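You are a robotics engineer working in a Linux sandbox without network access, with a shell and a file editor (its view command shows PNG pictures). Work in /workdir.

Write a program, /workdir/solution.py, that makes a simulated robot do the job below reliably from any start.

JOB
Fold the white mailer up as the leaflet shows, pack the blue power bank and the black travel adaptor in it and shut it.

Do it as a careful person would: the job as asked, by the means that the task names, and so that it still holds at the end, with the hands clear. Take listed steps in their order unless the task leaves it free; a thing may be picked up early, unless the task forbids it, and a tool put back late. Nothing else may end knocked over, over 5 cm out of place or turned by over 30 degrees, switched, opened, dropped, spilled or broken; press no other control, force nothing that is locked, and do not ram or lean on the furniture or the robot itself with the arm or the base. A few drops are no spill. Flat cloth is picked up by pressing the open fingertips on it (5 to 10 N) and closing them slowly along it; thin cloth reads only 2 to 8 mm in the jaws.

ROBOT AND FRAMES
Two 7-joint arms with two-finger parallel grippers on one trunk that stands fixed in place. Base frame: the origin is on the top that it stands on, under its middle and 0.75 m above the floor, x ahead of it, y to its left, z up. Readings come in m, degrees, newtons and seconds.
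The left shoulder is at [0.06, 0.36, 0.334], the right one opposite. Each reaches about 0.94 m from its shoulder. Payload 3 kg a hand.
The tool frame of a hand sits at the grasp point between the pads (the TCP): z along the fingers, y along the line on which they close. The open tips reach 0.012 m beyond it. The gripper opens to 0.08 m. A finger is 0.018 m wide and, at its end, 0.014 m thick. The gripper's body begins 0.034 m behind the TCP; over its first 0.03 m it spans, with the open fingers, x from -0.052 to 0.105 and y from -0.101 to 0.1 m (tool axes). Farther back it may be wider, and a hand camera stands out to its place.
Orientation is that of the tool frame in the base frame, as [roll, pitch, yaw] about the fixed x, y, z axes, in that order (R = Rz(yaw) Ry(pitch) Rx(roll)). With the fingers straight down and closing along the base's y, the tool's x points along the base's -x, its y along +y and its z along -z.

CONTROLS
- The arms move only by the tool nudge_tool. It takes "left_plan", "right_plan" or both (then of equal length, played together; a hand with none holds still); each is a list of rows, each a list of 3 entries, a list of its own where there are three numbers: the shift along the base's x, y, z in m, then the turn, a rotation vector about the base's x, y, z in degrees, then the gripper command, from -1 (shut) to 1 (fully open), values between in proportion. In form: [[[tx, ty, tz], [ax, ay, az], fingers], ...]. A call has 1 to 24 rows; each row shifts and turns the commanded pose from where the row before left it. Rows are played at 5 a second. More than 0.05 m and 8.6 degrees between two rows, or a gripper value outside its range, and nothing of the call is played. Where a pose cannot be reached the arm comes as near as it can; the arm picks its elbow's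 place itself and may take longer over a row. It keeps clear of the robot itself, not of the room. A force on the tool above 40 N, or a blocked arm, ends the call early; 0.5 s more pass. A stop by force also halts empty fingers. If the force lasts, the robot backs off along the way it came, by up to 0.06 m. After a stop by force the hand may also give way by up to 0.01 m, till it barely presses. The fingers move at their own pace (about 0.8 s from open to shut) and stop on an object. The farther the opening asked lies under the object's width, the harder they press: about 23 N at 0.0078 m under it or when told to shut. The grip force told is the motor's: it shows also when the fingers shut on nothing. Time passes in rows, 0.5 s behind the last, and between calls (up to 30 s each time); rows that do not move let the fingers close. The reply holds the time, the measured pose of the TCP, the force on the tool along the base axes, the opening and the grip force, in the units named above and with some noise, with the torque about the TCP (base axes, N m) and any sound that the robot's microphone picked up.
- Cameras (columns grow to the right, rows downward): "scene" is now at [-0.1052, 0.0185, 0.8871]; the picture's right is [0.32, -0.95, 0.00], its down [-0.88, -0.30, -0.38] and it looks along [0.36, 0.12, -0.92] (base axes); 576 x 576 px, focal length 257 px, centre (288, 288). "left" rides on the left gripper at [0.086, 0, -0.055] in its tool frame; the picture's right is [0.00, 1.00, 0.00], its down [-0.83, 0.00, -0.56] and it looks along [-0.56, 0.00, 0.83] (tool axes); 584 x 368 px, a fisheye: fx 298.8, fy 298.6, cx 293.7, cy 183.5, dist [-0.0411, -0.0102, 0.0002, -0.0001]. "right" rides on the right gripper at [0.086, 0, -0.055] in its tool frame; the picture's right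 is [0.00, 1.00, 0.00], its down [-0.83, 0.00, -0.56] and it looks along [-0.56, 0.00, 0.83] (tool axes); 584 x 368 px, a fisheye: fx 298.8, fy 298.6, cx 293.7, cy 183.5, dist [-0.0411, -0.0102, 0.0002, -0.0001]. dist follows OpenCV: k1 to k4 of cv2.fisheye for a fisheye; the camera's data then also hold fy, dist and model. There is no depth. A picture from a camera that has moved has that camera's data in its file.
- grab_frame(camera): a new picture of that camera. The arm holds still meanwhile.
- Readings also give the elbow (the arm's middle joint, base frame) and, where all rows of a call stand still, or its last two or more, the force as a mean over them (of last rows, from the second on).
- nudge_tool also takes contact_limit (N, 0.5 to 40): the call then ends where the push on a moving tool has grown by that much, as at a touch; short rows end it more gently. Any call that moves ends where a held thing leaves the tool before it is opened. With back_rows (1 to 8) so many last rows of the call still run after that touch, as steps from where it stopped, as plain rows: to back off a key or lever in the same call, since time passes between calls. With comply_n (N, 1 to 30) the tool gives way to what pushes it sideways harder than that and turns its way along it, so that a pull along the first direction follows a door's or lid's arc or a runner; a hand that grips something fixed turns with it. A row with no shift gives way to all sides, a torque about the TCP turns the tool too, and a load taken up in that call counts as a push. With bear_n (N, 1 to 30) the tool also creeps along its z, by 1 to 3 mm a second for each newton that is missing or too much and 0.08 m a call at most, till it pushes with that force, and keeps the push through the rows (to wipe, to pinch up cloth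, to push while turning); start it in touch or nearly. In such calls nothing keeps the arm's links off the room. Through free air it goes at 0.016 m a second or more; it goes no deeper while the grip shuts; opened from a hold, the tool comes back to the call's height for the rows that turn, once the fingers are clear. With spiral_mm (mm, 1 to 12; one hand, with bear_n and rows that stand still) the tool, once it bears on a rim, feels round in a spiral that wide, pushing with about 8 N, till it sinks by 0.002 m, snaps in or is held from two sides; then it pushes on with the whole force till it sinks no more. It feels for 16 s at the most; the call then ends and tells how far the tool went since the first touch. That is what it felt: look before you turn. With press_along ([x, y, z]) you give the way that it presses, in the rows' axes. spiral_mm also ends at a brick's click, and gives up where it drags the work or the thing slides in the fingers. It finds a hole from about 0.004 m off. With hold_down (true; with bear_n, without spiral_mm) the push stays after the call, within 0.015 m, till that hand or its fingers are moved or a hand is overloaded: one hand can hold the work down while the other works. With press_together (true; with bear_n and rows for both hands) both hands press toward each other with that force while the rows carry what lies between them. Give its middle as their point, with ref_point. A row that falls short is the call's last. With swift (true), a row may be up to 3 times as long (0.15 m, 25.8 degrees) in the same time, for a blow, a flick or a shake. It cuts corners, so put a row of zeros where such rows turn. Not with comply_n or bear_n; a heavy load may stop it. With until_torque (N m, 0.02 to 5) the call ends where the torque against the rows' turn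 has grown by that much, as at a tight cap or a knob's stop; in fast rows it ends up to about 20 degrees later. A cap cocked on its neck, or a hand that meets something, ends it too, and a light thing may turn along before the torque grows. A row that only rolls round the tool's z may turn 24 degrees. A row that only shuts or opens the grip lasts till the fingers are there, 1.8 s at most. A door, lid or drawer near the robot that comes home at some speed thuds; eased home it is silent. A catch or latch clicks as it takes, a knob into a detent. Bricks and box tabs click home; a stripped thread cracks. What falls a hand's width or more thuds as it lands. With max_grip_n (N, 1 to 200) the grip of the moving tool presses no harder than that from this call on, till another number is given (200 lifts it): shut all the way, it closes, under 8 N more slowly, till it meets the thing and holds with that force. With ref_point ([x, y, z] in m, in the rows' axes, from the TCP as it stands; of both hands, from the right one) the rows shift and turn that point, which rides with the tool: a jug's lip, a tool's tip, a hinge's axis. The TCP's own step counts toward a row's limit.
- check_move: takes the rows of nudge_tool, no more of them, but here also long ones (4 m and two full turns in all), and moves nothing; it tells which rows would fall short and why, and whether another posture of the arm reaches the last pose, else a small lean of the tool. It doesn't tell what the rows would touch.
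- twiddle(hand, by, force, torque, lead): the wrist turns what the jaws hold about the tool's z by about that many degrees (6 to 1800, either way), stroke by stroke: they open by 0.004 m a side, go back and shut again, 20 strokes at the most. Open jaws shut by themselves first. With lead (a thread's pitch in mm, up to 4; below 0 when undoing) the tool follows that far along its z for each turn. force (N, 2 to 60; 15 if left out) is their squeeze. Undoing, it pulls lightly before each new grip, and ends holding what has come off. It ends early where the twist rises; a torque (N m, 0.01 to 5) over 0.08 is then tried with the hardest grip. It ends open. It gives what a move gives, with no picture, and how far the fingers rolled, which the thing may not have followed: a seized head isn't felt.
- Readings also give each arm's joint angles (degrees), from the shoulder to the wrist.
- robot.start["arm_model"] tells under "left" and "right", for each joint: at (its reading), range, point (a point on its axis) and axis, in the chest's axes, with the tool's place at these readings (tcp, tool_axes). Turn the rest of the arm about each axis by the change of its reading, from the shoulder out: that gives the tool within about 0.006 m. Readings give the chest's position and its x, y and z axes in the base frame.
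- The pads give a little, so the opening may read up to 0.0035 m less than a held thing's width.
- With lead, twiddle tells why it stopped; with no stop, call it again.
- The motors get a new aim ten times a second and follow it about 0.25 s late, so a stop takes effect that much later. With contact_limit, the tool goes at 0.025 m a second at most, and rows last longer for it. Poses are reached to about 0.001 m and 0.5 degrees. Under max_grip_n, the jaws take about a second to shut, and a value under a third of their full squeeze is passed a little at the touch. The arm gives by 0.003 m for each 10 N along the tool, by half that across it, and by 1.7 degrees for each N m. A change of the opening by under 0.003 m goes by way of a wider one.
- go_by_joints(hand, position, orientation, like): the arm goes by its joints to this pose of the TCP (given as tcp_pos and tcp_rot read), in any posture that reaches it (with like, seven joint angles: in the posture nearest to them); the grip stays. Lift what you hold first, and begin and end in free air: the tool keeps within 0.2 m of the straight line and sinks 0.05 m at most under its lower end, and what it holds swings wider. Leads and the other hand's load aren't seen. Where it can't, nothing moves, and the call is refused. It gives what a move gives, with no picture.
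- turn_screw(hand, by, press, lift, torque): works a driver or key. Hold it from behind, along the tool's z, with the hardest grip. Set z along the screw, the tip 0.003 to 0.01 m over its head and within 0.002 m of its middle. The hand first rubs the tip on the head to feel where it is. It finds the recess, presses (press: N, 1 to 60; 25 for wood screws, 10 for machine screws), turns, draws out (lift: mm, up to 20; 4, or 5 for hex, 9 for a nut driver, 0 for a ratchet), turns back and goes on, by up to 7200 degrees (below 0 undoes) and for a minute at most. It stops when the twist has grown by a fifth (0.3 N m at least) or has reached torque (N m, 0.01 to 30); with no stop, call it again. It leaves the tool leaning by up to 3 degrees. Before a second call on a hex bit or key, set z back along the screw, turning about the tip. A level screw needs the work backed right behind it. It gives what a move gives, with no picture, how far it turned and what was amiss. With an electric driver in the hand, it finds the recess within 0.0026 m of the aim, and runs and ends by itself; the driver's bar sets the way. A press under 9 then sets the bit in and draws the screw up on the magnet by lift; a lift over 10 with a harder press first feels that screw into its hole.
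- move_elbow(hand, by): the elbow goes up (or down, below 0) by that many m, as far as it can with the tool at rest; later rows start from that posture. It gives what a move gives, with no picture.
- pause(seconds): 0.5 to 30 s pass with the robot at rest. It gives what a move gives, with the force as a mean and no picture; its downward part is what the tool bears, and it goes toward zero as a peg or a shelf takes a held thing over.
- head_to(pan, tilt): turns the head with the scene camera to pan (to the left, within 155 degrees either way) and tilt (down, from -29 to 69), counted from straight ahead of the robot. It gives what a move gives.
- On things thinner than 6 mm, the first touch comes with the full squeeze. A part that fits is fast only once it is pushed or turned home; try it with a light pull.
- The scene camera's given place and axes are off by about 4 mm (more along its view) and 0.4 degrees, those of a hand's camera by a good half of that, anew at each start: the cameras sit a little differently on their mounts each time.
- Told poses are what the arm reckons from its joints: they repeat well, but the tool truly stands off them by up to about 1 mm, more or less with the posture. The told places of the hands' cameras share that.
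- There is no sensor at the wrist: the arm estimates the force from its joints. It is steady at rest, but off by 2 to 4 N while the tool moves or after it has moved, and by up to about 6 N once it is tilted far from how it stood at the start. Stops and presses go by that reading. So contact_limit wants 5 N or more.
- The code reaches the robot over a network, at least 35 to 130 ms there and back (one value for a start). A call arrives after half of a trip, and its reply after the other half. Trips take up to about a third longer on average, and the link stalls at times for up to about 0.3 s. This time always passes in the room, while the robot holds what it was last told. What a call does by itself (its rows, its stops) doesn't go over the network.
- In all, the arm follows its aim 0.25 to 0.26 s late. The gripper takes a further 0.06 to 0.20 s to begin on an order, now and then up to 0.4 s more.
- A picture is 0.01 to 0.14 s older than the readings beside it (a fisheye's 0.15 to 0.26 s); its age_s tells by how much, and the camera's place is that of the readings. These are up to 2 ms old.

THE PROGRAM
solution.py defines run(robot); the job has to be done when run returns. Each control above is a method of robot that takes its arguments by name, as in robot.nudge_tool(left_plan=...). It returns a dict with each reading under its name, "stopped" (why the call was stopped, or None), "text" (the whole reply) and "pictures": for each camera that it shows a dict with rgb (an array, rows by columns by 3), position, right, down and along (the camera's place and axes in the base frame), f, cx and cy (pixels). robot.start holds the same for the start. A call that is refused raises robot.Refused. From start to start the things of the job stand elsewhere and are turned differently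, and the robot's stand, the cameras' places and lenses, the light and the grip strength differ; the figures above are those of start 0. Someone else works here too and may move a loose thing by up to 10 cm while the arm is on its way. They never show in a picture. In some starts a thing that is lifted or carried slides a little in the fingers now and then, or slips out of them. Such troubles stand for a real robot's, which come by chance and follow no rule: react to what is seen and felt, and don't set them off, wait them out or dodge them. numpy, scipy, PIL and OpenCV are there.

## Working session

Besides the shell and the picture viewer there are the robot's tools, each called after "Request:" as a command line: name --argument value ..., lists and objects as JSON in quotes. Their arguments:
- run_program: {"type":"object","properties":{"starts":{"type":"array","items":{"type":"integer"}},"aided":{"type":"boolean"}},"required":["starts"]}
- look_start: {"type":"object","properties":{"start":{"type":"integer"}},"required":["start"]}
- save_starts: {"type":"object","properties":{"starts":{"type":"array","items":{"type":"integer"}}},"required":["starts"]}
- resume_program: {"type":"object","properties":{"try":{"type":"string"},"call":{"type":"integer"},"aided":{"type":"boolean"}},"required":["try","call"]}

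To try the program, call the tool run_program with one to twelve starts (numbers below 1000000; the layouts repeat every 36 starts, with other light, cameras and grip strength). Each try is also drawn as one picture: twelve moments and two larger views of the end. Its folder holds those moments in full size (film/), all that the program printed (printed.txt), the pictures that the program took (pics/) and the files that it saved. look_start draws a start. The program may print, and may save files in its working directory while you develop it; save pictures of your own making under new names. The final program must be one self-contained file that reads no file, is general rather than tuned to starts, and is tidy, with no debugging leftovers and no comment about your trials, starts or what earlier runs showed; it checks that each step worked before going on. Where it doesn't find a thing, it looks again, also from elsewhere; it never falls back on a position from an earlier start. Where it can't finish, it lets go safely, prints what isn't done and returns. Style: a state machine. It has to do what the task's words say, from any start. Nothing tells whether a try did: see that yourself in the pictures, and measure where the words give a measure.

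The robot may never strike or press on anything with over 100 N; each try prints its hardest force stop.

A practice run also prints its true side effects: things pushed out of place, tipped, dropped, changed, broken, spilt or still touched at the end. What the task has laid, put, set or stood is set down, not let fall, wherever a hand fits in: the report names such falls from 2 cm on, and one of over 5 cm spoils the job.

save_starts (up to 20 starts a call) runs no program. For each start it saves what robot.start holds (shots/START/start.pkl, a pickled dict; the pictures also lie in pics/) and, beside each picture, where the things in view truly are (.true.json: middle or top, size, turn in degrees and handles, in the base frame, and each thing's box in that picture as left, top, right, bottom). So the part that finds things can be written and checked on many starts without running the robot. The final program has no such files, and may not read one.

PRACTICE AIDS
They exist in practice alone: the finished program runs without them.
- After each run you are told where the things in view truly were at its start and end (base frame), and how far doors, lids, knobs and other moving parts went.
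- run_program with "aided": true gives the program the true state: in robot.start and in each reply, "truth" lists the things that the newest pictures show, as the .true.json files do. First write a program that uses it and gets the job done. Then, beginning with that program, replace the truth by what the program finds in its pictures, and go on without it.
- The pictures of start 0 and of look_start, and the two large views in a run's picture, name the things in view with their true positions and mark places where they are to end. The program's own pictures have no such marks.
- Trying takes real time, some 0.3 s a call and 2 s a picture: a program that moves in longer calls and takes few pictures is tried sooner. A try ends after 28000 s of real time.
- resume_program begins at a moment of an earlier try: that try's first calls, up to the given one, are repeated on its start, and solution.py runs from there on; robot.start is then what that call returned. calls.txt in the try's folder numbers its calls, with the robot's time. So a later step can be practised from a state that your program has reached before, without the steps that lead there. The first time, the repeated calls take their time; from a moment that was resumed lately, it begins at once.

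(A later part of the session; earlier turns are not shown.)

```bash
cd /workdir; cat dev/devtools.py dev/full_truth.py dev/res.py dev/lg.sh dev/build.sh dev/tshape.py dev/per.py; ls runs | tail -8
```

```text
# ============================================================ DEV ONLY
LOG = open('log.txt', 'w')
np.set_printoptions(precision=4, suppress=True, linewidth=200)
def log(*a):
    print(*a, file=LOG); LOG.flush()
SH={'front wall':'F','back wall':'B','lid':'L','tuck flap':'T','left front ear':'lfe','right front ear':'rfe','left back ear':'lbe','right back ear':'rbe','left outer wall':'lo','left wall top':'lt','left inner wall':'li','right outer wall':'ro','right wall top':'rt','right inner wall':'ri','left lid wing':'lw','right lid wing':'rw'}
class DevRig(Rig):
    def __init__(s, robot):
        s.pool = set(); s.n = 0; s.things = {}; s.ang = {}; s.seen = {}; s.verbose = False; s.box = None
        super().__init__(robot); s.take(robot.start)
        for h in HANDS:
            if robot.start[h + '_grip_force'] > 3: s.opening[h] = 0
    def take(s, r):
        tr = r.get('truth', [])
        if isinstance(tr, dict): tr = tr.get('things', [])
        s.seen = {}; s.fresh = set()
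        for t in tr:
            n = t['name']; s.things[n] = t; s.fresh.add(n); s.pool.add(n)
            if n == 'white mailer': s.box = Place(t['centre'][0], t['centre'][1], t['yaw']); s.tilt = (t.get('tilt'), t['centre'][2])
            elif n.startswith('white mailer ') and n[13:] in SH: s.ang[SH[n[13:]]] = s.seen[SH[n[13:]]] = t['now']
        Y = []
        for n, t in s.things.items():
            if n in s.fresh and n[13:] in ('front wall', 'back wall', 'left outer wall', 'right outer wall'):
                Y.append((n[13:], vec(*t['pivot'])))
        s.pivots = dict(Y)
    def call(s, name, **kw):
        try: r = super().call(name, **kw)
        except s.robot.Refused as e:
            log('   REFUSED', name, str(e)[:200]); raise
        s.n += 1; s.take(r)
        extra = ' '.join(l for l in r['text'].split('\n') if not l.startswith(('hardest press','left_','right_','time_s','chest','head pan','pictures','truth','left joints','right joints','stopped','stops so far')))
        if name != 'grab_frame' and (r.get('stopped') or extra.strip()): log(f'   [{s.n}] {name}', r.get('stopped') and str(r['stopped'])[:110] or '', extra[:220])
        return r
    def say(s, tag, hands='lr'):
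        r = s.reading; o = f"[{s.n}] {tag} t={r['time_s']:.0f}"
        for h in HANDS:
            if h[0] in hands:
                o += f" | {h[0]} {np.round(s.pose(h).p*1000).astype(int).tolist()} F{np.round(s.force(h)).astype(int).tolist()} g{s.gap(h)*1000:.0f}".replace(', ', ',')
                if 'q' in hands: o += ' q' + str(np.round(s.joints(h)).astype(int).tolist()).replace(' ', '')
        b = s.box
        log(o, f'| box {b.x*1000:.0f},{b.y*1000:.0f},{b.yaw:.0f}' + (f' tilt{s.tilt}' if s.tilt[0] else '') if b else '', ' '.join(f'{k}={v:.0f}' for k, v in sorted(s.seen.items()) if abs(v) > 1.5))
    def look(s, c='scene'): return s.call('grab_frame', camera=c)
LONG={'F':'front','B':'back','L':'lid','T':'tuck','lfe':'left front ear','rfe':'right front ear','lbe':'left back ear','rbe':'right back ear','lo':'left outer','lt':'left top','li':'left inner','ro':'right outer','rt':'right top','ri':'right inner','lw':'left wing','rw':'right wing'}
import pickle
RECORDS=[]
def record(kind, rig, views, **more):
    RECORDS.append(dict(kind=kind, n=rig.n, t=rig.reading['time_s'], state=getattr(rig,'state',None), views=[v if isinstance(v, dict) else v.note for v in views], box=rig.box and tuple(fine_box(rig)), ang=dict(rig.ang), things={k:v for k,v in rig.things.items() if k in (BANK.name, ADAPTOR.name)}, fresh=set(rig.pool), **more))
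    pickle.dump(RECORDS, open('records.pkl','wb'))
def note(rig, camera, picture):
    return dict(camera=camera, sum=int(np.asarray(picture['rgb'], np.int64).sum()), joints={h: rig.joints(h).tolist() for h in HANDS}, poses={h: (rig.pose(h).p.tolist(), rig.pose(h).R.tolist()) for h in HANDS}, gaps={h: rig.gap(h) for h in HANDS})
def perr(p, x, y, yaw, ways=1): return '%.1f,%.1f,%.1f' % (1000 * (p.x - x), 1000 * (p.y - y), wrap(ways * (p.yaw - yaw)) / ways)
class LogEyes(Eyes):
    """real perception, recorded"""
    def view(s, camera, picture):
        v = super().view(camera, picture); v.note = note(s.rig, camera, picture); return v
    def shoot(s, *c):
        s.rig.pool = set(); return super().shoot(*c)
    def rec(s, kind, views, **more):
        record(kind, s.rig, views, mounts={**{c: m.copy() for c, m in s.mounts.items()}, **{'w' + c: m.copy() for c, m in s.woods.items()}}, before=s.shape and as_state(s.shape), table=s.room and s.room.table, **more)
    def read_room(s, views):
        s.rec('room', views); s.quiet = True; super().read_room(views); s.quiet = False; log('  table', np.round(s.room.table, 3)); pickle.dump(s.room.clutter, open('clutter.pkl', 'wb'))
        for it in ITEMS: s.tell(it)
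    quiet = False
    def tell(s, it):
        t = s.rig.things.get(it.name); p = s.places.get(it)
        log('  item', it.name[:5], p and '%.3f,%.3f,%.0f' % p, t and p and 'err ' + perr(p, *t['centre'][:2], t['yaw'], it.ways), t and (t['centre'][2] > 0.015 or t['centre'][2] < 0.01 or t['tilt']) and t or '')
    def read_item(s, it, views):
        super().read_item(it, views)
        if not s.quiet: s.rec('item', views, item=it.name); s.tell(it)
    def read_blank(s, views):
        s.rec('blank', views); ok = super().read_blank(views)
        log('[%d] blank t=%.0f' % (s.rig.n, s.rig.reading['time_s']), ok and '%.3f,%.3f,%.1f' % s.shape.place, ok and s.rig.box and 'err ' + perr(s.shape.place, *fine_box(s.rig))); return ok
    def read_mounts(s, views):
        if not s.quiet: s.rec('mounts', views)
        super().read_mounts(views)
class TruthEyes(LogEyes):
    def truth_shape(s):
        rig = s.rig; s.shape = Shape(Place(*map(float, fine_box(rig))), {v: rig.ang.get(k, 0.0) for k, v in LONG.items()})
    def read_packed(s, views):
        out = {}
        for it in ITEMS:
            t = s.rig.things.get(it.name); b = s.shape.place
            X, Y = turned(vec(*t['centre'][:2]) - (b.x, b.y), -b.yaw)
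            if abs(X) < 0.08 and abs(Y) < 0.06: out[it] = X; log('  packed', it.name[:5], '%.3f %.3f' % (X, Y), t['centre'][2], t['yaw'], t['tilt'])
        return out
    def read_shape(s, views):
        s.rec('shape', views); s.truth_shape(); s.rig.seen = dict(s.rig.ang); s.rig.say('SHAPE', '')
    def still_there(s, views):
        s.rec('confirm', views); b = s.rig.box
        return near(b, s.shape.place, 0.006, 3)
class DevJob(Job):
    def __init__(s, rig, eyes):
        super().__init__(rig, eyes)
        for name in s.STATES: setattr(s, name, s.wrapped(name, getattr(s, name)))
        for obj, names in ((s.handler, 'draw_out pick carry set_down pack'), (s.slider, 'push drag'), (s.folder, 'prise bend take_wing drop_wing take_front drop_front turn_ear gather_ears lift_side roll_side raise_lid tuck_lid press_lid')):
            for name in names.split(): setattr(obj, name, s.traced(name, getattr(obj, name)))
    def wrapped(s, name, f):
        def g():
            e = s.eyes; SNAPS[s.rig.n] = dict(state=name, mounts={c: m.tolist() for c, m in e.mounts.items()}, woods={c: m.tolist() for c, m in e.woods.items()}, table=e.room and tuple(map(float, e.room.table)), clutter=e.room and np.packbits(e.room.clutter).tobytes(), places={i.name: tuple(map(float, p)) for i, p in e.places.items()}, shape=e.shape and as_state(e.shape).tolist(), things=dict(s.rig.things), ang=dict(s.rig.ang), box=s.rig.box and tuple(s.rig.box), extra=getattr(s, 'notes', None)); pickle.dump(SNAPS, open('snaps.pkl', 'wb'))
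            s.rig.state = name; log('== %s [%d] t=%.0f' % (name, s.rig.n, s.rig.reading['time_s']))
            try: return f()
            except Trouble as e:
                import traceback
                s.rig.say('TROUBLE %s @%s' % (e, '>'.join('%s:%d' % (x.name, x.lineno) for x in traceback.extract_tb(e.__traceback__)[1:] if x.name != 'g')), 'lrq'); raise
        return g
    def traced(s, name, f):
        def g(*a, **k):
            r = f(*a, **k); s.rig.say('  ' + name, ''); return r
        return g
def run(robot):
    import traceback
    try: experiment(robot)
    except Exception: log(traceback.format_exc())
def fine_box(rig):
    """box place from the pivots of the parts"""
    P = {'front wall': (0, -0.0615), 'back wall': (0, 0.0615), 'left outer wall': (-0.093, 0), 'right outer wall': (0.093, 0)}
    flat = {'tuck flap': (0, 0.254), 'lid': (0, 0.134), 'left lid wing': (-0.082, 0.194), 'right lid wing': (0.082, 0.194)}
    b = rig.box; A = [(0, 0)]; W = [(b.x, b.y)]
    for n, t in rig.things.items():
        if n in rig.pool and 'pivot' in t and t['pivot'][2] < 0.0035:
            loc = turned(vec(*t['pivot'][:2]) - (b.x, b.y), -b.yaw)
            if n[13:] in P or n[13:] in flat: A.append({**P, **flat}[n[13:]]); W.append(t['pivot'][:2])
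    A, W = np.array(A, float), np.array(W, float); a, w = A - A.mean(0), W - W.mean(0)
    if len(A) < 3: return b
    yaw = math.degrees(math.atan2((a[:,0]*w[:,1]-a[:,1]*w[:,0]).sum(), (a*w).sum())); o = W.mean(0) - turned(A.mean(0), yaw)
    res = np.abs(turned(A, yaw) + o - W).max()
    if res > 0.002: log('   fine_box residual', res)
    return Place(o[0], o[1], yaw)

SNAPS = {}
def restore(rig, eyes, blob, n):
    import base64, zlib
    d = pickle.loads(zlib.decompress(base64.b64decode(blob))); rig.n = n
    for c in CAMERAS: eyes.mounts[c][:] = d['mounts'][c]; eyes.woods[c][:] = d['woods'][c]
    eyes.room = Room(d['table'], np.unpackbits(np.frombuffer(d['clutter'], np.uint8))[:Room.SHAPE[0] * Room.SHAPE[1]].reshape(Room.SHAPE) > 0)
    rig.walls = (d['table'][2] - 0.05, d['table'][3] + 0.05)
    eyes.places = {i: Place(*d['places'][i.name]) for i in ITEMS if i.name in d['places']}; eyes.shape = as_shape(np.array(d['shape']))
    rig.things = {**d['things'], **rig.things}; rig.ang = {**d['ang'], **rig.ang}; rig.box = rig.box or (d['box'] and Place(*d['box']))
    return d['state']
def experiment(robot):
    rig = DevRig(robot); DevJob(rig, TruthEyes(rig)).run(); rig.look(); rig.say('end')
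"""res.py RUN CALL EYES [STATE] [STOPSTATE]: builds a solution that resumes there"""
import sys, pickle, zlib, base64, os
run, n, eyes = sys.argv[1], int(sys.argv[2]), sys.argv[3]
S = pickle.load(open('/workdir/runs/%s/snaps.pkl' % run, 'rb'))
k = max(k for k in S if k <= n)
state = sys.argv[4] if len(sys.argv) > 4 and sys.argv[4] != '-' else S[k]['state']; stop = sys.argv[5] if len(sys.argv) > 5 else None
open('/workdir/tmp/resume.py', 'w').write('''
def experiment(robot):
    rig = DevRig(robot); eyes = %s(rig); restore(rig, eyes, %r, %d); job = DevJob(rig, eyes)
    if %r: setattr(job, %r, lambda: 'done')
    job.run(%r)
''' % (eyes, base64.b64encode(zlib.compress(pickle.dumps(S[k]))), n, stop, stop, state))
os.system('/workdir/dev/build.sh /workdir/tmp/resume.py'); print(k, state)
#!/bin/bash
# lg.sh RUN [FROMSTATE]
sed 's/hardest press of base.*//; s/; the commanded pose.*//; s/(the readings are.*//; s/ | box / |/; s/ lt=0 / /' /workdir/runs/$1/log.txt | grep -v "^   \[[0-9]*\] [a-z_]* *$" | sed -n "/^== ${2:-survey}/,\$p" | grep -v "^\[[0-9]*\]   \(push\|drag\|prise\|bend\|take\|drop\|turn_ear\|carry\|pick\|gather\)" | grep -v "^== " | cut -c1-${3:-190}
#!/bin/bash
cd /workdir; cat dev/src/*.py dev/devtools.py "$@" > solution.py; python3 -m py_compile solution.py
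exec(open('/workdir/dev/per.py').read())
import sys
def fmt(d): return ' '.join('%s%+.0f'%(SHORT[n],x) for n,x in zip(NAMES[1:],d[3:]) if abs(x)>3.5)
def go(run, verbose=True):
    R=load_run('runs/'+run); M=newmounts(); st=None; out=[]
    for r in R:
        if 'mounts' in r: M=r['mounts']
        elif r['kind']=='room': setwood(mkviews(r,M))
        elif r['kind']=='mounts': refine(mkviews(r,M),as_state(truth(r)),(9,6,4,3,2),flat=True,cameras=CAMERAS)
        if r['kind']!='shape': continue
        T=as_state(truth(r))
        if st is None: st=as_state(Shape(Place(0,0,0),FLAT))
        st[:3]=r['before'][:3] if 'before' in r else r['expected']
        V=mkviews(r,M); t0=time.time(); st,sh=find_shape(V,st); d=st-T; d[2]=wrap(d[2])
        print(r['n'],(r['state'] or '')[:7],len(V),'%.2f/%.2f'%(sh,share_seen(V,T)),'%.1f,%.1f,%.1f'%(1000*d[0],1000*d[1],d[2]),fmt(d),'%.1fs'%(time.time()-t0),flush=True)
        out.append((r['n'],st.copy()))
    pickle.dump(out,open('/workdir/tmp/est_'+run+'.pkl','wb'))
for run in sys.argv[1:]: print('#',run); go(run)
exec(open('/workdir/dev/off.py').read()); exec(open('/workdir/dev/data.py').read())
LONG={'F':'front','B':'back','L':'lid','T':'tuck','lfe':'left front ear','rfe':'right front ear','lbe':'left back ear','rbe':'right back ear','lo':'left outer','lt':'left top','li':'left inner','ro':'right outer','rt':'right top','ri':'right inner','lw':'left wing','rw':'right wing'}
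SHORT={v:k for k,v in LONG.items()}
import time
def mkviews(r, mounts):
    return [View(v['camera'], picture(v), {h: (vec(*v['joints'][h]), Pose(vec(*v['poses'][h][0]), np.array(v['poses'][h][1])), v['gaps'][h]) for h in HANDS}, mounts[v['camera']], mounts['w'+v['camera']]) for v in r['views']]
def newmounts(): return {**{c: np.zeros(6) for c in ('scene', 'left', 'right')}, **{'w'+c: np.zeros(3) for c in ('scene', 'left', 'right')}}
def truth(r): return Shape(Place(*r['box']), {v: r['ang'].get(k, 0.0) for k, v in LONG.items()})
def overlay(view, state, z=2, crop=True):
    im = np.array(view.picture['rgb']).copy(); im = (im * (0.55 + 0.45 * view.clear[..., None])).astype(np.uint8)
    im = cv2.resize(im, None, fx=z, fy=z, interpolation=cv2.INTER_CUBIC)
    px, ac, sh = (p[0] for p in rim_pixels(view, panel_frames(state[None]), np.arange(len(RIMS.panel))))
    st = edge_strength(view, px, ac, 2).max(-1)
    for p, a, s, t in zip(px, ac, sh, st):
        if s:
            q = (p + 0.5) * z - 0.5; cv2.line(im, tuple(np.round(q).astype(int)), tuple(np.round(q + 2 * a).astype(int)), (0, 200, 0) if t > 0.5 else (255, 0, 0), 1)
    if crop:
        lo = np.clip((px.min(0) - 12) * z, 0, None).astype(int); hi = ((px.max(0) + 12) * z).astype(int); im = im[lo[1]:hi[1], lo[0]:hi[0]]
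    return im

def setwood(V):
    for c in ('scene','left','right'):
        W=[v for v in V if v.camera==c]; W[0].wood[:]=wood_colour(W)
067_start16
067_start19
067_start24
067_start26
067_start29
067_start3
068_start0
068_start3
```

```bash
cd /workdir; dev/lg.sh 068_start3 lid 170 | head -40; grep -l "tuck" dev/[xyz]*.py | head -20; nproc
```

```text
[733]   raise_lid t=1262 |276,-3,-91 B=87 L=-4 T=60 li=99 lo=90 lt=80 lw=87 rbe=90 ri=99 rt=81 rw=86
[740] SHAPE t=1270 |276,-3,-91 B=87 F=89 L=-4 T=60 lbe=90 lfe=90 li=99 lo=90 lt=80 lw=87 rbe=90 rfe=90 ri=99 ro=90 rt=81 rw=86
[766]   tuck_lid t=1304 |289,-3,-91 F=89 L=41 T=44 li=99 lo=90 lt=80 lw=88 rfe=90 ri=99 ro=90 rt=81 rw=88
[773] SHAPE t=1310 |289,-3,-91 B=88 F=89 L=41 T=44 lbe=90 lfe=90 li=99 lo=90 lt=80 lw=88 rbe=90 rfe=90 ri=99 ro=90 rt=81 rw=88
[794]   tuck_lid t=1338 |311,-2,-91 B=89 F=89 L=42 T=38 lo=90 lt=80 lw=88 ri=99 ro=90 rt=81 rw=88
[801] SHAPE t=1343 |311,-2,-91 B=89 F=89 L=42 T=38 lbe=90 lfe=90 li=99 lo=90 lt=80 lw=88 rbe=90 rfe=90 ri=99 ro=90 rt=81 rw=88
[822]   tuck_lid t=1372 |333,-3,-91 B=89 F=89 L=43 T=36 lo=90 lt=80 lw=88 ri=99 ro=90 rt=81 rw=88
[829] SHAPE t=1378 |333,-3,-91 B=89 F=89 L=43 T=36 lbe=90 lfe=90 li=99 lo=90 lt=80 lw=88 rbe=90 rfe=90 ri=99 ro=90 rt=81 rw=88
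[850]   tuck_lid t=1407 |354,-3,-90 B=89 F=89 L=43 T=36 lo=90 lt=80 lw=88 ri=99 ro=90 rt=81 rw=88
[857] SHAPE t=1412 |354,-3,-90 B=89 F=89 L=43 T=36 lbe=90 lfe=90 li=99 lo=90 lt=80 lw=88 rbe=90 rfe=90 ri=99 ro=90 rt=81 rw=88
[878]   tuck_lid t=1441 |364,-3,-90 B=89 F=89 L=43 T=36 li=99 lo=90 lt=80 lw=88 ri=99 ro=90 rt=81 rw=88
[885] SHAPE t=1446 |364,-3,-90 B=89 F=89 L=43 T=36 lbe=90 lfe=90 li=99 lo=90 lt=80 lw=88 rbe=90 rfe=90 ri=99 ro=90 rt=81 rw=88
[906]   tuck_lid t=1476 |371,-4,-89 B=89 F=89 L=43 T=39 lo=90 lt=80 lw=88 ri=98 ro=90 rt=81 rw=88
[913] SHAPE t=1482 |371,-4,-89 B=89 F=89 L=43 T=39 lbe=90 lfe=90 li=99 lo=90 lt=80 lw=88 rbe=90 rfe=90 ri=98 ro=90 rt=81 rw=88
[934]   tuck_lid t=1510 |370,-4,-89 B=88 F=89 L=94 T=86 lo=90 lt=81 lw=89 ri=98 ro=90 rt=81 rw=89
[941] SHAPE t=1516 |370,-4,-89 B=88 F=89 L=94 T=86 lbe=90 lfe=90 li=99 lo=90 lt=81 lw=89 rbe=90 rfe=90 ri=98 ro=90 rt=81 rw=89
[944] end t=1520 | l [420,360,260] F[0,-1,0] g80 | r [421,-360,260] F[1,-1,-1] g80 |370,-4,-89 B=88 L=94 lfe=90 li=99 lo=90 lt=81 lw=89 rfe=90 ri=98 ro=90 rt=81 rw=89
dev/x2.py
2
```

```bash
cd /workdir; grep -n "def .*lid\|def shut\|def close" dev/*.py | head; ls -t dev/*.py | head -40 | tr '\n' ' '; ls runs | tr '\n' ' '; python3 -c "import mujoco" ; python3 -c "import numba"; which gcc g++ cc
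```

```text
dev/push.py:34:def plan_slide(pose,goal,room,depth=8,width=30):
dev/steps.py:1:def on_lid(box, beta, lam, s, d, X, short=0.0):
dev/steps.py:7:    def pin(box, beta, short=0.0005): return Pose(on_lid(box, beta, 0, 0.062, 0.030, 0.082, short), attitude(box.yaw + 90))
dev/steps4.py:16:def raise_lid(rig, box, hand='right'):
dev/steps4.py:27:def shut_lid(rig, box, hand='right'):
dev/x5.py:1:def on_lid(box, beta, lam, s, d, X, short=0.0):
dev/x5.py:8:    def pin(box, beta, short=0.0): return Pose(on_lid(box, beta, 0, 0.062, 0.030, 0.082, short), attitude(box.yaw + 90))
dev/x6.py:1:def on_lid(box, beta, lam, s, d, X, short=0.0):
dev/x6.py:8:    def pin(beta, lam=0, short=0.0005): return Pose(on_lid(box, beta, lam, 0.062, 0.030, 0.082, short), about(heading(box.yaw), lam) @ attitude(box.yaw + 90))
dev/tshape.py dev/devtools.py dev/res.py dev/tlay.py dev/per.py dev/data.py dev/mock.py dev/full_truth.py dev/z1.py dev/steps3.py dev/y9.py dev/y8.py dev/steps4.py dev/y7.py dev/steps2.py dev/y6.py dev/y5.py dev/y4.py dev/y2.py dev/y3.py dev/y1.py dev/x7.py dev/steps.py dev/x9.py dev/x8.py dev/x6.py dev/x5.py dev/x3.py dev/off.py dev/x4.py dev/x2.py dev/x1.py dev/titems.py dev/tpush.py dev/push.py dev/e11.py dev/e9.py dev/fold.py dev/fitcol.py dev/e10.py 002_start1 004_start9 005_start26 006_start26 007_start26 008_start26 009_start5 010_start5 011_start5 012_start5 013_start5 014_start26 014_start9 015_start9 016_start9 017_start9 018_start9 019_start9 020_start26 021_start25 021_start26 022_start0 022_start24 022_start29 022_start9 023_start9 024_start9 025_start9 026_start9 027_start9 028_start9 029_start9 030_start9 031_start9 032_start9 033_start9 034_start9 035_start9 036_start9 037_start9 038_start9 039_start9 040_start9 041_start9 042_start9 043_start9 044_start9 045_start9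 046_start9 047_start9 048_start9 049_start9 050_start9 051_start9 052_start9 053_start9 054_start9 055_start9 056_start9 057_start9 058_start9 059_start9 060_start9 061_start9 062_start9 063_start9 064_start9 065_start9 066_start9 067_start0 067_start1 067_start16 067_start19 067_start24 067_start26 067_start29 067_start3 068_start0 068_start3 Traceback (most recent call last):
  File "<string>", line 1, in <module>
    import numba
ModuleNotFoundError: No module named 'numba'
which: no gcc in (/usr/local/sbin:/usr/local/bin:/usr/sbin:/usr/bin:/sbin:/bin)
which: no g++ in (/usr/local/sbin:/usr/local/bin:/usr/sbin:/usr/bin:/sbin:/bin)
which: no cc in (/usr/local/sbin:/usr/local/bin:/usr/sbin:/usr/bin:/sbin:/bin)
```

```bash
cd /workdir; for f in $(grep -l "astride" runs/*/log.txt); do echo "# $f"; sed -n '/astride/,$p' $f | cut -c1-150 | grep -v "^   " | tail -24; done | tail -90
```

```text
# runs/057_start9/log.txt
[81] astride t=706 | r [280,-2,186] F[2,0,2] g80 | box 241,-2,-90 B=87 L=-2 T=92 lbe=90 li=98 lo=90 lt=82 lw=79 rbe=90 ri=96 rt=83 rw=78
[82] lam 100 t=708 | r [248,-2,181] F[1,0,0] g80 | box 241,-2,-90 B=87 F=90 L=14 T=92 lbe=90 li=98 lo=90 lt=82 lw=79 ri=96 rt=83 rw=78
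[83] lam 110 t=709 | r [234,-1,173] F[4,0,2] g80 | box 233,-2,-91 B=87 F=90 L=19 T=92 li=98 lo=90 lt=82 lw=79 ri=96 ro=90 rt=83 rw=78
[84] lam 120 t=710 | r [222,-1,162] F[3,0,1] g80 | box 218,-1,-92 B=87 F=90 L=19 T=92 li=98 lo=90 lt=82 lw=79 ri=96 ro=90 rt=83 rw=78
[85] lam 130 t=712 | r [215,0,154] F[5,-2,17] g80 | box 212,-1,-91 B=87 F=90 L=21 T=93 li=92 lo=90 lt=87 lw=79 ri=92 ro=90 rt=88 rw=79
[86] held t=715 | r [215,0,154] F[4,-2,17] g80 q[48,-7,20,158,3,28,-24] | box 212,-1,-91 B=88 F=90 L=21 T=93 li=91 lo=90 lt=88 lw=78 ri=91 ro=90 rt=89
[87] up t=717 | r [214,-1,178] F[1,1,-1] g80 | box 209,-1,-92 B=88 F=90 L=16 T=93 li=91 lo=90 lt=88 lw=78 ri=91 ro=90 rt=89 rw=77
[90] free t=721 | r [214,-1,178] F[0,1,-1] g80 | box 209,-1,-92 B=88 F=90 L=16 T=93 li=91 lo=90 lt=88 lw=78 ri=91 ro=90 rt=89 rw=77
# runs/066_start9/log.txt
[136] astride t=713 | r [322,-2,185] F[1,0,0] g80 | box 274,-2,-90 B=87 L=-5 T=92 lbe=90 li=99 lo=90 lt=80 lw=86 rbe=90 ri=97 rt=82 rw=88
[137] lam 100 t=715 | r [283,-2,181] F[3,-1,0] g80 | box 274,-2,-90 B=87 F=90 L=14 T=92 lbe=90 li=99 lo=90 lt=80 lw=86 ri=97 rt=82 rw=88
[138] lam 110 t=716 | r [268,-2,171] F[2,0,0] g80 | box 274,-2,-90 B=87 F=90 L=24 T=92 li=99 lo=90 lt=80 lw=86 ri=97 ro=90 rt=82 rw=88
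[139] lam 120 t=718 | r [257,-2,160] F[1,0,1] g80 | box 274,-2,-90 B=87 F=90 L=34 T=92 lfe=90 li=99 lt=80 lw=87 rfe=90 ri=97 rt=82 rw=88
[140] lam 130 t=719 | r [249,-2,147] F[1,0,0] g80 | box 274,-2,-90 B=87 F=90 L=44 T=92 lfe=90 li=99 lt=80 lw=88 rfe=90 ri=97 rt=82 rw=88
[141] lam 134 t=720 | r [250,-2,141] F[1,0,0] g72 | box 274,-2,-90 B=87 F=90 L=48 T=92 lfe=90 li=99 lt=80 lw=88 rfe=90 ri=97 rt=82 rw=88
[142] lam 136 t=721 | r [254,-2,138] F[1,0,1] g64 | box 273,-2,-91 B=88 F=90 L=49 T=93 lfe=90 li=99 lt=80 lw=88 rfe=90 ri=97 rt=82 rw=88
[143] lam 138 t=722 | r [259,-2,134] F[1,1,1] g56 | box 273,-2,-90 B=88 F=90 L=50 T=106 lfe=90 li=99 lt=80 lw=88 rfe=90 ri=97 rt=82 rw=88
[144] lam 143 t=724 | r [258,-1,128] F[0,0,4] g56 | box 273,-2,-90 B=88 F=90 L=54 T=110 lfe=90 li=99 lo=90 lt=80 lw=88 ri=97 rt=82 rw=88
[145] lam 147 t=724 | r [258,-2,122] F[1,-1,4] g56 | box 273,-2,-90 B=88 F=90 L=58 T=113 lfe=90 li=99 lt=80 lw=89 rfe=90 ri=97 rt=82 rw=89
[146] lam 151 t=725 | r [256,-2,119] F[2,-1,4] g56 | box 273,-2,-90 B=88 F=90 L=62 T=112 lfe=90 li=99 lt=80 lw=89 rfe=90 ri=97 rt=82 rw=89
[147] lam 156 t=726 | r [253,-2,114] F[0,0,4] g56 | box 273,-2,-90 B=88 F=90 L=67 T=111 lfe=90 li=99 lt=80 lw=89 rfe=90 ri=97 rt=82 rw=89
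[148] lam 158 t=727 | r [249,-2,111] F[3,-1,2] g64 | box 273,-2,-90 B=89 F=90 L=68 T=103 lfe=90 li=99 lt=80 lw=89 rfe=90 ri=97 rt=82 rw=89
[149] lam 160 t=728 | r [244,-2,109] F[2,0,2] g72 | box 271,-2,-90 B=89 F=90 L=69 T=103 lfe=90 li=99 lt=80 lw=89 rfe=90 ri=97 rt=82 rw=89
[150] lam 163 t=730 | r [237,-2,107] F[2,-1,2] g80 | box 268,-2,-90 B=90 F=90 L=70 T=103 lfe=90 li=99 lt=80 lw=89 rfe=90 ri=97 rt=82 rw=89
[151] lam 168 t=731 | r [234,-2,103] F[4,0,3] g80 | box 267,-2,-90 B=90 F=90 L=75 T=101 lfe=90 li=99 lt=80 lw=89 rfe=90 ri=97 rt=82 rw=89
[152] lam 173 t=732 | r [232,-2,96] F[2,1,3] g80 | box 267,-2,-90 B=90 F=90 L=81 T=98 lfe=90 li=99 lt=80 lw=89 rfe=90 ri=97 rt=82 rw=89
[153] lam 177 t=733 | r [232,-2,92] F[0,-1,3] g80 | box 267,-2,-90 B=90 F=90 L=85 T=94 lfe=90 li=99 lt=80 lw=89 rfe=90 ri=97 rt=82 rw=89
[154] lam 180 t=734 | r [232,-2,88] F[0,0,3] g80 | box 267,-2,-90 B=90 F=90 L=89 T=93 lfe=90 li=99 lt=80 lw=89 rfe=90 ri=97 rt=82 rw=89
[155] lam 183 t=734 | r [232,-2,86] F[0,0,5] g80 | box 267,-2,-90 B=90 F=90 L=92 T=93 lfe=90 li=99 lt=80 lw=89 rfe=90 ri=97 rt=82 rw=89
[156] held t=738 | r [232,-2,86] F[0,0,5] g80 q[45,8,18,156,-9,17,-19] | box 267,-2,-90 B=90 F=90 L=92 T=93 lfe=90 li=99 lt=80 lw=89 rfe=90 ri=97 rt=8
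[157] up t=740 | r [231,-2,114] F[0,-1,-1] g80 | box 267,-2,-90 B=90 F=90 L=77 T=100 lfe=90 li=99 lt=80 lw=89 rfe=90 ri=97 rt=82 rw=89
[160] free t=744 | r [232,-2,114] F[0,-1,-1] g80 | box 267,-2,-90 B=90 F=90 L=77 T=100 lfe=90 li=99 lo=90 lt=80 rfe=90 ri=97 ro=90 rt=82 rw=89
```

```bash
mkdir -p /workdir/tmp; cd /workdir; cat > dev/lidsim.py <<'EOF'
"""my own little 2-D model of the lid, to compare finger paths"""
import mujoco, numpy as np, math
def sl(d): return np.array([math.cos(math.radians(d)), math.sin(math.radians(d))])
HINGE=np.array([0.063,0.074])
XML='''<mujoco><option timestep="0.001" cone="elliptic" impratio="10" integrator="implicitfast" noslip_iterations="3"/>
<default><geom solref="0.004 1" solimp="0.95 0.99 0.001" friction="0.5"/></default>
<worldbody><geom type="plane" size="1 1 1" friction="%(mt)f" priority="2"/>
<body name="box"><joint name="s" type="slide" axis="0 1 0"/><joint type="slide" axis="0 0 1"/>
<geom type="box" size="0.09 0.06 0.0015" pos="0 0 0.0015" mass="0.27"/>
<geom type="box" size="0.09 0.0015 0.0365" pos="0 -0.0615 0.0375" mass="0.01"/>
<body pos="0 0.063 0.074"><joint name="lid" axis="1 0 0" damping="0.002" armature="2e-5" range="-0.5 3.2" limited="false"/>
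<geom type="box" size="0.08 0.06 0.0015" pos="0 0.06 0" mass="0.016"/>
<body pos="0 0.12 0"><joint name="tuck" axis="1 0 0" damping="0.001" armature="2e-5"/>
<geom type="box" size="0.077 0.0333 0.0015" pos="0 0.0333 0" mass="0.005"/></body></body></body>
%(f)s</worldbody><actuator>%(a)s</actuator><contact><exclude body1="f0" body2="f1"/></contact></mujoco>'''
def sim(path, K=0.1, mp=1.2, mt=0.5, rest=59, err=0.0, trace=False):
    f=''.join('<body name="f%d" gravcomp="1"><joint name="y%d" type="slide" axis="0 1 0"/><joint name="z%d" type="slide" axis="0 0 1"/><joint name="r%d" axis="1 0 0" armature="0.01"/><geom type="box" size="0.009 0.007 0.023" pos="0 %f 0.023" mass="0.5" friction="%f" priority="1"/></body>'%(i,i,i,i,0.007*s,mp) for i,s in ((0,1),(1,-1)))
    a=''.join('<position joint="%s%d" kp="%d" dampratio="1"/>'%(j,i,k) for i in (0,1) for j,k in (('y',5000),('z',3000),('r',50)))
    m=mujoco.MjModel.from_xml_string(XML%dict(mt=mt,f=f,a=a)); d=mujoco.MjData(m)
    def ctrl(row):
        A,g,lean=row[:2],row[2],row[3]; B=A+g*sl(180+lean)
        return np.r_[A+(err,0),math.radians(lean),B+(err,0),math.radians(lean)]
    C=[ctrl(r) for r in path]; d.qpos[2]=math.radians(83); d.qpos[3]=math.radians(rest); d.qpos[4:]=C[0]
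    pl,pt=-6.0,rest/0.67; margin=None; slide=0; top=0; hmax=0
    for i,(c0,c1) in enumerate(zip(C,C[1:])):
        n=500
        for k in range(n):
            d.ctrl[:]=c0+(c1-c0)*(k+1)/n
            L=math.degrees(d.qpos[2])-87; T=math.degrees(d.qpos[3])
            pl=min(max(pl,L-24),L+24); pt=min(max(pt,T-24),T+24)
            d.qfrc_applied[2]=-K*math.radians(0.67*(L-pl)+0.33*L); d.qfrc_applied[3]=-0.95*K*math.radians(0.67*(T-pt)+0.33*T)
            mujoco.mj_step(m,d)
            if k%10==0:
                E=HINGE+0.12*sl(L+87)+0.0665*sl(L+87+T); top=max(top,T)
                cr=HINGE+0.12*sl(L+87)+(d.qpos[0],0)+0.002*sl(L+87+T/2-90); lean=math.degrees(d.qpos[6]); hmax=max(hmax,(cr-d.qpos[4:6])@sl(90+lean))
                if margin is None and E[1]<0.0755: margin=E[0]-0.0015+0.06; slide=d.qpos[0]
        if trace: print('  %d s=%.1f slope=%.0f T=%.0f'%(i,1000*d.qpos[0],L+87,T))
    return margin, slide, d.qpos[0], L+87, T, top, hmax
def mk(table):
    out=[]
    for row in table:
        a,dist,g=row[:3]; lean=row[3] if len(row)>3 else 0
        out.append(np.r_[HINGE+dist*sl(a)+0.0015*sl(a-90),g,lean])
    first=HINGE+0.12*sl(83)+0.0015*sl(-7)+(0.008,0)
    return [np.r_[first+(0,0.055),table[0][2],0],np.r_[first+(0,-0.006),table[0][2],0]]+out
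OLD=((100, 0.11, 0.044), (110, 0.103, 0.044), (120, 0.096, 0.044), (128, 0.089, 0.044), (134, 0.083, 0.044),(138, 0.079, 0.044), (143, 0.075, 0.044), (148, 0.073, 0.044), (153, 0.072, 0.044), (157, 0.072, 0.05),(159, 0.071, 0.058), (161, 0.07, 0.066), (163, 0.069, 0.074), (166, 0.067, 0.08), (172, 0.066, 0.08),(178, 0.066, 0.08), (181, 0.066, 0.08))
R66=((100, 0.095, 0.08), (110, 0.09, 0.08), (120, 0.085, 0.08), (130, 0.078, 0.08), (134, 0.074, 0.072), (136, 0.072, 0.064), (138, 0.07, 0.056), (143, 0.065, 0.056), (147, 0.062, 0.056), (151, 0.062, 0.056), (156, 0.062, 0.056),(158, 0.062, 0.064), (160, 0.062, 0.072), (163, 0.064, 0.08), (168, 0.066, 0.08), (173, 0.066, 0.08), (177, 0.066, 0.08), (180, 0.066, 0.08))
def show(name, table, Ks=(0.05,0.1,0.15,0.22), mps=(0.8,1.2,2.0), **kw):
    for mp in mps:
        o=[]
        for K in Ks:
            mg,s,e,L,T,top,h=sim(mk(table),K=K,mp=mp,**kw); o.append('m%+3.0f s%+3.0f/%+3.0f L%3.0f T%3.0f^%3.0f h%2.0f'%(1000*(mg or -0.099),1000*s,1000*e,L,T,top,1000*h))
        print(name,mp,' | '.join(o),flush=True)
if __name__=='__main__':
    show('old',OLD); show('r66',R66,rest=92)
EOF
time python3 dev/lidsim.py
```

```text
old 0.8 m-99 s +0/+133 L123 T 52^126 h102 | m-99 s +0/+127 L116 T 46^110 h109 | m-99 s +0/+121 L113 T 45^110 h111 | m-43 s+113/+113 L160 T 58^109 h42
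old 1.2 m-99 s +0/+138 L126 T 52^126 h99 | m-99 s +0/+128 L114 T 47^110 h110 | m-99 s +0/+125 L112 T 44^110 h112 | m-99 s +0/+116 L110 T 45^109 h114
old 2.0 m-99 s +0/+149 L125 T 52^126 h100 | m-99 s +0/+119 L114 T 47^110 h110 | m-45 s+111/+111 L162 T 55^110 h38 | m-45 s+102/+102 L165 T 56^109 h32
r66 0.8 m-64 s+64/+64 L179 T  1^ 92 h32 | m-99 s +0/ -3 L178 T-62^ 92 h34 | m-99 s +0/ -2 L178 T-60^ 92 h34 | m-99 s +0/ -2 L177 T-57^ 92 h34
r66 1.2 m-65 s+61/+61 L179 T  1^ 92 h30 | m-99 s +0/ -2 L178 T-61^ 92 h34 | m-99 s +0/ -0 L178 T-57^ 92 h34 | m-99 s +0/ +0 L177 T-54^ 92 h34
r66 2.0 m-65 s+53/+53 L179 T -3^ 92 h30 | m-99 s +0/ +4 L178 T-55^ 92 h34 | m-99 s +0/ +5 L178 T-52^ 92 h34 | m-99 s +0/ +6 L177 T-49^ 92 h33
real	0m5.962s
user	0m5.966s
sys	0m0.036s
```

```bash
cd /workdir; python3 -c "
exec(open('dev/lidsim.py').read().replace('__main__','x'))
sim(mk(OLD),trace=True,K=0.1); sim(mk(R66[:9]),trace=True,K=0.1,rest=92)"
```

```text
  0 s=0.0 slope=73 T=107
  1 s=-0.0 slope=92 T=100
  2 s=0.0 slope=101 T=100
  3 s=0.1 slope=110 T=101
  4 s=0.2 slope=116 T=104
  5 s=128.3 slope=108 T=46
  6 s=128.3 slope=114 T=47
  7 s=128.3 slope=114 T=47
  8 s=128.3 slope=114 T=47
  9 s=128.3 slope=114 T=47
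  10 s=128.3 slope=114 T=47
  11 s=128.3 slope=114 T=47
  12 s=128.3 slope=114 T=47
  13 s=128.3 slope=114 T=47
  14 s=128.3 slope=114 T=47
  15 s=128.3 slope=114 T=47
  16 s=128.3 slope=114 T=47
  17 s=128.3 slope=114 T=47
  0 s=0.0 slope=82 T=48
  1 s=-0.0 slope=99 T=48
  2 s=-0.0 slope=109 T=48
  3 s=-0.0 slope=119 T=44
  4 s=-0.0 slope=129 T=34
  5 s=0.0 slope=133 T=26
  6 s=0.0 slope=135 T=19
  7 s=0.0 slope=137 T=8
  8 s=0.0 slope=141 T=-6
  9 s=0.9 slope=146 T=-25
```

```bash
cd /workdir; python3 - <<'EOF'
s=open('dev/lidsim.py').read()
s=s.replace('damping="0.002" armature="2e-5" range','damping="0.006" armature="3e-4" range').replace('damping="0.001" armature="2e-5"','damping="0.005" armature="2e-4"').replace('solref="0.004 1" solimp="0.95 0.99 0.001"','solref="0.003 1" solimp="0.99 0.995 0.001"').replace(' noslip_iterations="3"','')
s=s.replace('pl,pt=-6.0,rest/0.67','pl,pt=-4.0,rest').replace('pl=min(max(pl,L-24),L+24); pt=min(max(pt,T-24),T+24)','pl=max(pl,0.67*L-16); pt=max(pt,0.67*T-16)')
s=s.replace('0.67*(L-pl)+0.33*L','L-pl').replace('0.67*(T-pt)+0.33*T','T-pt').replace('n=500','n=700')
open('dev/lidsim.py','w').write(s)
EOF
time python3 dev/lidsim.py;  python3 -c "
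exec(open('dev/lidsim.py').read().replace('__main__','x'))
sim(mk(OLD),trace=True,K=0.1)"
```

```text
old 0.8 m+12 s +0/ +0 L181 T 88^116 h28 | m +8 s +2/ +3 L181 T 88^112 h28 | m -1 s +5/ +4 L148 T103^107 h27 | m-12 s +9/+11 L177 T 41^107 h27
old 1.2 m-32 s+87/+87 L163 T 74^109 h37 | m-31 s+85/+85 L163 T 76^109 h36 | m-25 s+72/+76 L171 T 74^108 h20 | m-37 s+71/+74 L175 T 57^108 h 9
old 2.0 m-99 s +0/+111 L126 T 61^109 h99 | m-32 s+92/+92 L161 T 72^109 h40 | m-31 s+82/+82 L164 T 77^109 h34 | m-27 s+74/+78 L169 T 75^108 h23
r66 0.8 m +9 s +0/ +0 L180 T 92^113 h34 | m +9 s +0/ -0 L180 T 92^113 h34 | m +9 s +0/ -0 L179 T 92^113 h34 | m +8 s +0/ -2 L179 T 92^112 h34
r66 1.2 m +9 s +0/ +0 L180 T 92^113 h34 | m +9 s +0/ -1 L180 T 92^113 h34 | m +8 s +0/ -2 L179 T 92^112 h34 | m +8 s +0/ -2 L179 T 92^112 h34
r66 2.0 m +9 s +0/ -0 L180 T 92^113 h34 | m +7 s +1/ -1 L180 T 92^111 h34 | m +5 s +2/ -1 L179 T 92^110 h34 | m +3 s +3/ +0 L179 T 92^108 h34
  0 s=0.0 slope=77 T=106
  1 s=-0.0 slope=97 T=97
  2 s=0.0 slope=106 T=97
  3 s=0.0 slope=114 T=98
  4 s=85.1 slope=135 T=65
  5 s=85.1 slope=139 T=69
  6 s=85.1 slope=141 T=72
  7 s=85.1 slope=144 T=74
  8 s=85.1 slope=146 T=74
  9 s=85.1 slope=149 T=73
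  10 s=85.1 slope=152 T=71
  11 s=85.1 slope=153 T=72
  12 s=85.1 slope=154 T=73
  13 s=85.1 slope=154 T=74
  14 s=85.1 slope=156 T=76
  15 s=85.1 slope=158 T=77
  16 s=85.1 slope=161 T=76
  17 s=85.1 slope=163 T=76
real	0m6.939s
user	0m7.000s
sys	0m0.016s
```

```bash
cd /workdir; cat > tmp/l1.py <<'EOF'
exec(open('/workdir/dev/lidsim.py').read().replace('__main__','x'))
END=((159,0.06,0.07),(162,0.063,0.078),(166,0.066,0.08),(172,0.066,0.08),(181,0.066,0.08))
A=((100,0.11,0.046),(108,0.102,0.054),(116,0.092,0.062),(124,0.08,0.066),(130,0.071,0.066),(135,0.065,0.062),(139,0.062,0.058),(143,0.06,0.058),(148,0.06,0.058),(154,0.06,0.058))+END
B=((100,0.11,0.046),(110,0.104,0.056),(120,0.094,0.066),(128,0.08,0.076),(135,0.068,0.08),(140,0.058,0.08),(141,0.056,0.074),(142,0.055,0.068),(143,0.055,0.062),(147,0.055,0.062),(154,0.055,0.062))+END
C=((100,0.11,0.046),(110,0.104,0.056),(120,0.094,0.066),(128,0.08,0.076),(135,0.068,0.08),(140,0.058,0.08),(143,0.052,0.08),(144,0.05,0.073),(145,0.05,0.066),(148,0.05,0.066),(154,0.05,0.066))+END
W=((100,0.11,0.044),(110,0.103,0.044),(120,0.094,0.044),(123,0.086,0.044),(124,0.082,0.044),(130,0.082,0.044,6),(136,0.082,0.044,12),(142,0.082,0.044,18),(148,0.082,0.044,22),(154,0.082,0.044,22),(156,0.082,0.06,12),(160,0.082,0.08,0),(170,0.082,0.08),(181,0.082,0.08))
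for n,t in (('A',A),('B',B),('C',C),('W',W)): show(n,t,Ks=(0.1,0.2,0.3),mps=(0.6,0.8,1.0,1.3))
EOF
time python3 tmp/l1.py
```

```text
A 0.6 m-10 s+10/+11 L177 T 33^108 h24 | m-27 s+17/+17 L177 T 39^106 h23 | m-35 s+19/+18 L177 T 43^104 h23
A 0.8 m +5 s +2/ +1 L180 T 88^113 h36 | m-13 s+11/+10 L177 T 41^106 h32 | m-24 s+15/ +9 L176 T 45^105 h30
A 1.0 m +7 s +0/ -1 L180 T 88^113 h40 | m +2 s +3/ -1 L180 T 89^110 h39 | m-11 s+10/ +4 L176 T 47^106 h35
A 1.3 m-99 s +0/+185 L123 T 60^109 h102 | m-99 s +0/+152 L117 T 59^108 h107 | m-99 s +0/+118 L114 T 59^107 h110
B 0.6 m +5 s +3/ +3 L180 T 88^110 h37 | m -5 s +9/ +9 L177 T 41^106 h33 | m-10 s+11/ +8 L176 T 46^104 h31
B 0.8 m +4 s +4/ +2 L180 T 88^109 h36 | m -6 s +9/ +7 L177 T 42^106 h33 | m-10 s+11/ +3 L176 T 47^105 h32
B 1.0 m +9 s +0/ -6 L180 T 88^115 h41 | m +4 s +2/ -6 L180 T 89^111 h39 | m -0 s +5/ -3 L176 T 48^108 h37
B 1.3 m-99 s +0/+130 L119 T 60^109 h106 | m-35 s+103/+103 L158 T 69^108 h46 | m-36 s+97/+97 L161 T 68^107 h40
C 0.6 m +2 s +0/ +4 L180 T 88^109 h37 | m -6 s +9/ +4 L177 T 43^106 h33 | m -8 s+11/ +8 L176 T 46^104 h32
C 0.8 m -0 s +0/ +2 L180 T 88^109 h36 | m -6 s +9/ +2 L177 T 43^106 h33 | m -7 s+11/ +2 L176 T 47^105 h33
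C 1.0 m+10 s +0/-12 L180 T 88^115 h42 | m +5 s +3/-10 L180 T 89^111 h40 | m +0 s +6/ -7 L176 T 49^107 h38
C 1.3 m-99 s +0/+130 L119 T 60^109 h106 | m-35 s+103/+103 L158 T 69^108 h46 | m-27 s+101/+101 L158 T 69^107 h45
W 0.6 m -9 s +9/+10 L178 T 29^115 h24 | m-25 s+16/+16 L177 T 35^107 h21 | m-29 s+18/+18 L177 T 40^105 h20
W 0.8 m +1 s +4/ +4 L180 T 88^113 h31 | m -3 s +6/ +2 L177 T 39^110 h31 | m -3 s +6/ +6 L177 T 42^106 h30
W 1.0 m +8 s +0/ +0 L180 T 88^113 h33 | m +6 s +1/ +0 L180 T 88^112 h32 | m +4 s +1/ +1 L180 T 89^110 h32
W 1.3 m-99 s +0/+152 L118 T 61^113 h107 | m-99 s +0/+114 L113 T 60^112 h111 | m-99 s +0/+95 L111 T 59^109 h113
real	0m11.652s
user	0m11.651s
sys	0m0.068s
```

```bash
cd /workdir; cat > tmp/l1.py <<'EOF'
exec(open('/workdir/dev/lidsim.py').read().replace('__main__','x'))
for mp in (0.5,0.6,0.7,0.8,0.9,1.0,1.1):
    o=[]
    for K in (0.07,0.1,0.15,0.2,0.3,0.45):
        a=sim(mk(OLD),K=K,mp=mp); b=sim(mk(R66),K=K,mp=mp,rest=92); o.append('%+3.0f,%+3.0f,T%3.0f'%(1000*a[2],1000*b[2],b[5]))
    print(mp,' | '.join(o))
EOF
time python3 tmp/l1.py; cat dev/off.py | head -20
```

```text
0.5 +10, -0,T113 | +12, -0,T113 | +14, -0,T113 | +16, -0,T112 | +17, -1,T112 | +18, -2,T111
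0.6  +5, -0,T113 | +11, -0,T113 | +15, -0,T113 | +17, -0,T112 | +18, -2,T112 | +19, -2,T111
0.7  +1, +0,T113 |  +2, -0,T113 |  +5, -0,T113 | +13, -1,T112 | +18, -2,T112 | +20, -2,T111
0.8  +1, +0,T113 |  +3, -0,T113 |  +4, -0,T113 | +10, -2,T112 | +15, -2,T112 | +17, -2,T111
0.9  +2, +0,T113 |  +3, -0,T113 |  +5, -1,T113 | +11, -2,T112 | +15, -2,T112 | +18, -2,T111
1.0  +2, +0,T113 |  +4, -0,T113 |  +6, -1,T112 | +12, -2,T112 | +16, -2,T112 | +19, -2,T111
1.1 +78, +0,T113 | +72, -0,T113 | +70, -2,T112 | +59, -2,T112 | +54, -2,T112 | +55, -2,T111
import glob
src=''.join(open(f).read() for f in sorted(glob.glob('/workdir/dev/src/*.py')))
exec(src)
np.set_printoptions(precision=3, suppress=True, linewidth=200)
def rep(hand, pose, other=None):
    q=posture(hand,pose)
    if q is None: return 'none'
    oq=REST_POSTURE[OTHER[hand]] if other is None else posture(OTHER[hand],other)
    own=balls(hand,q)
    return 'q%s self%.0f post%.0f oth%.0f'%(str(np.round(q).astype(int).tolist()).replace(' ',''),1000*gap_between(own[WRIST_BALLS], own[:3*BALLS_EACH]),1000*gap_between(own,POST),1000*gap_between(own,balls(OTHER[hand],oq)) if oq is not None else -999)
real	0m25.734s
user	0m25.406s
sys	0m0.101s
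```

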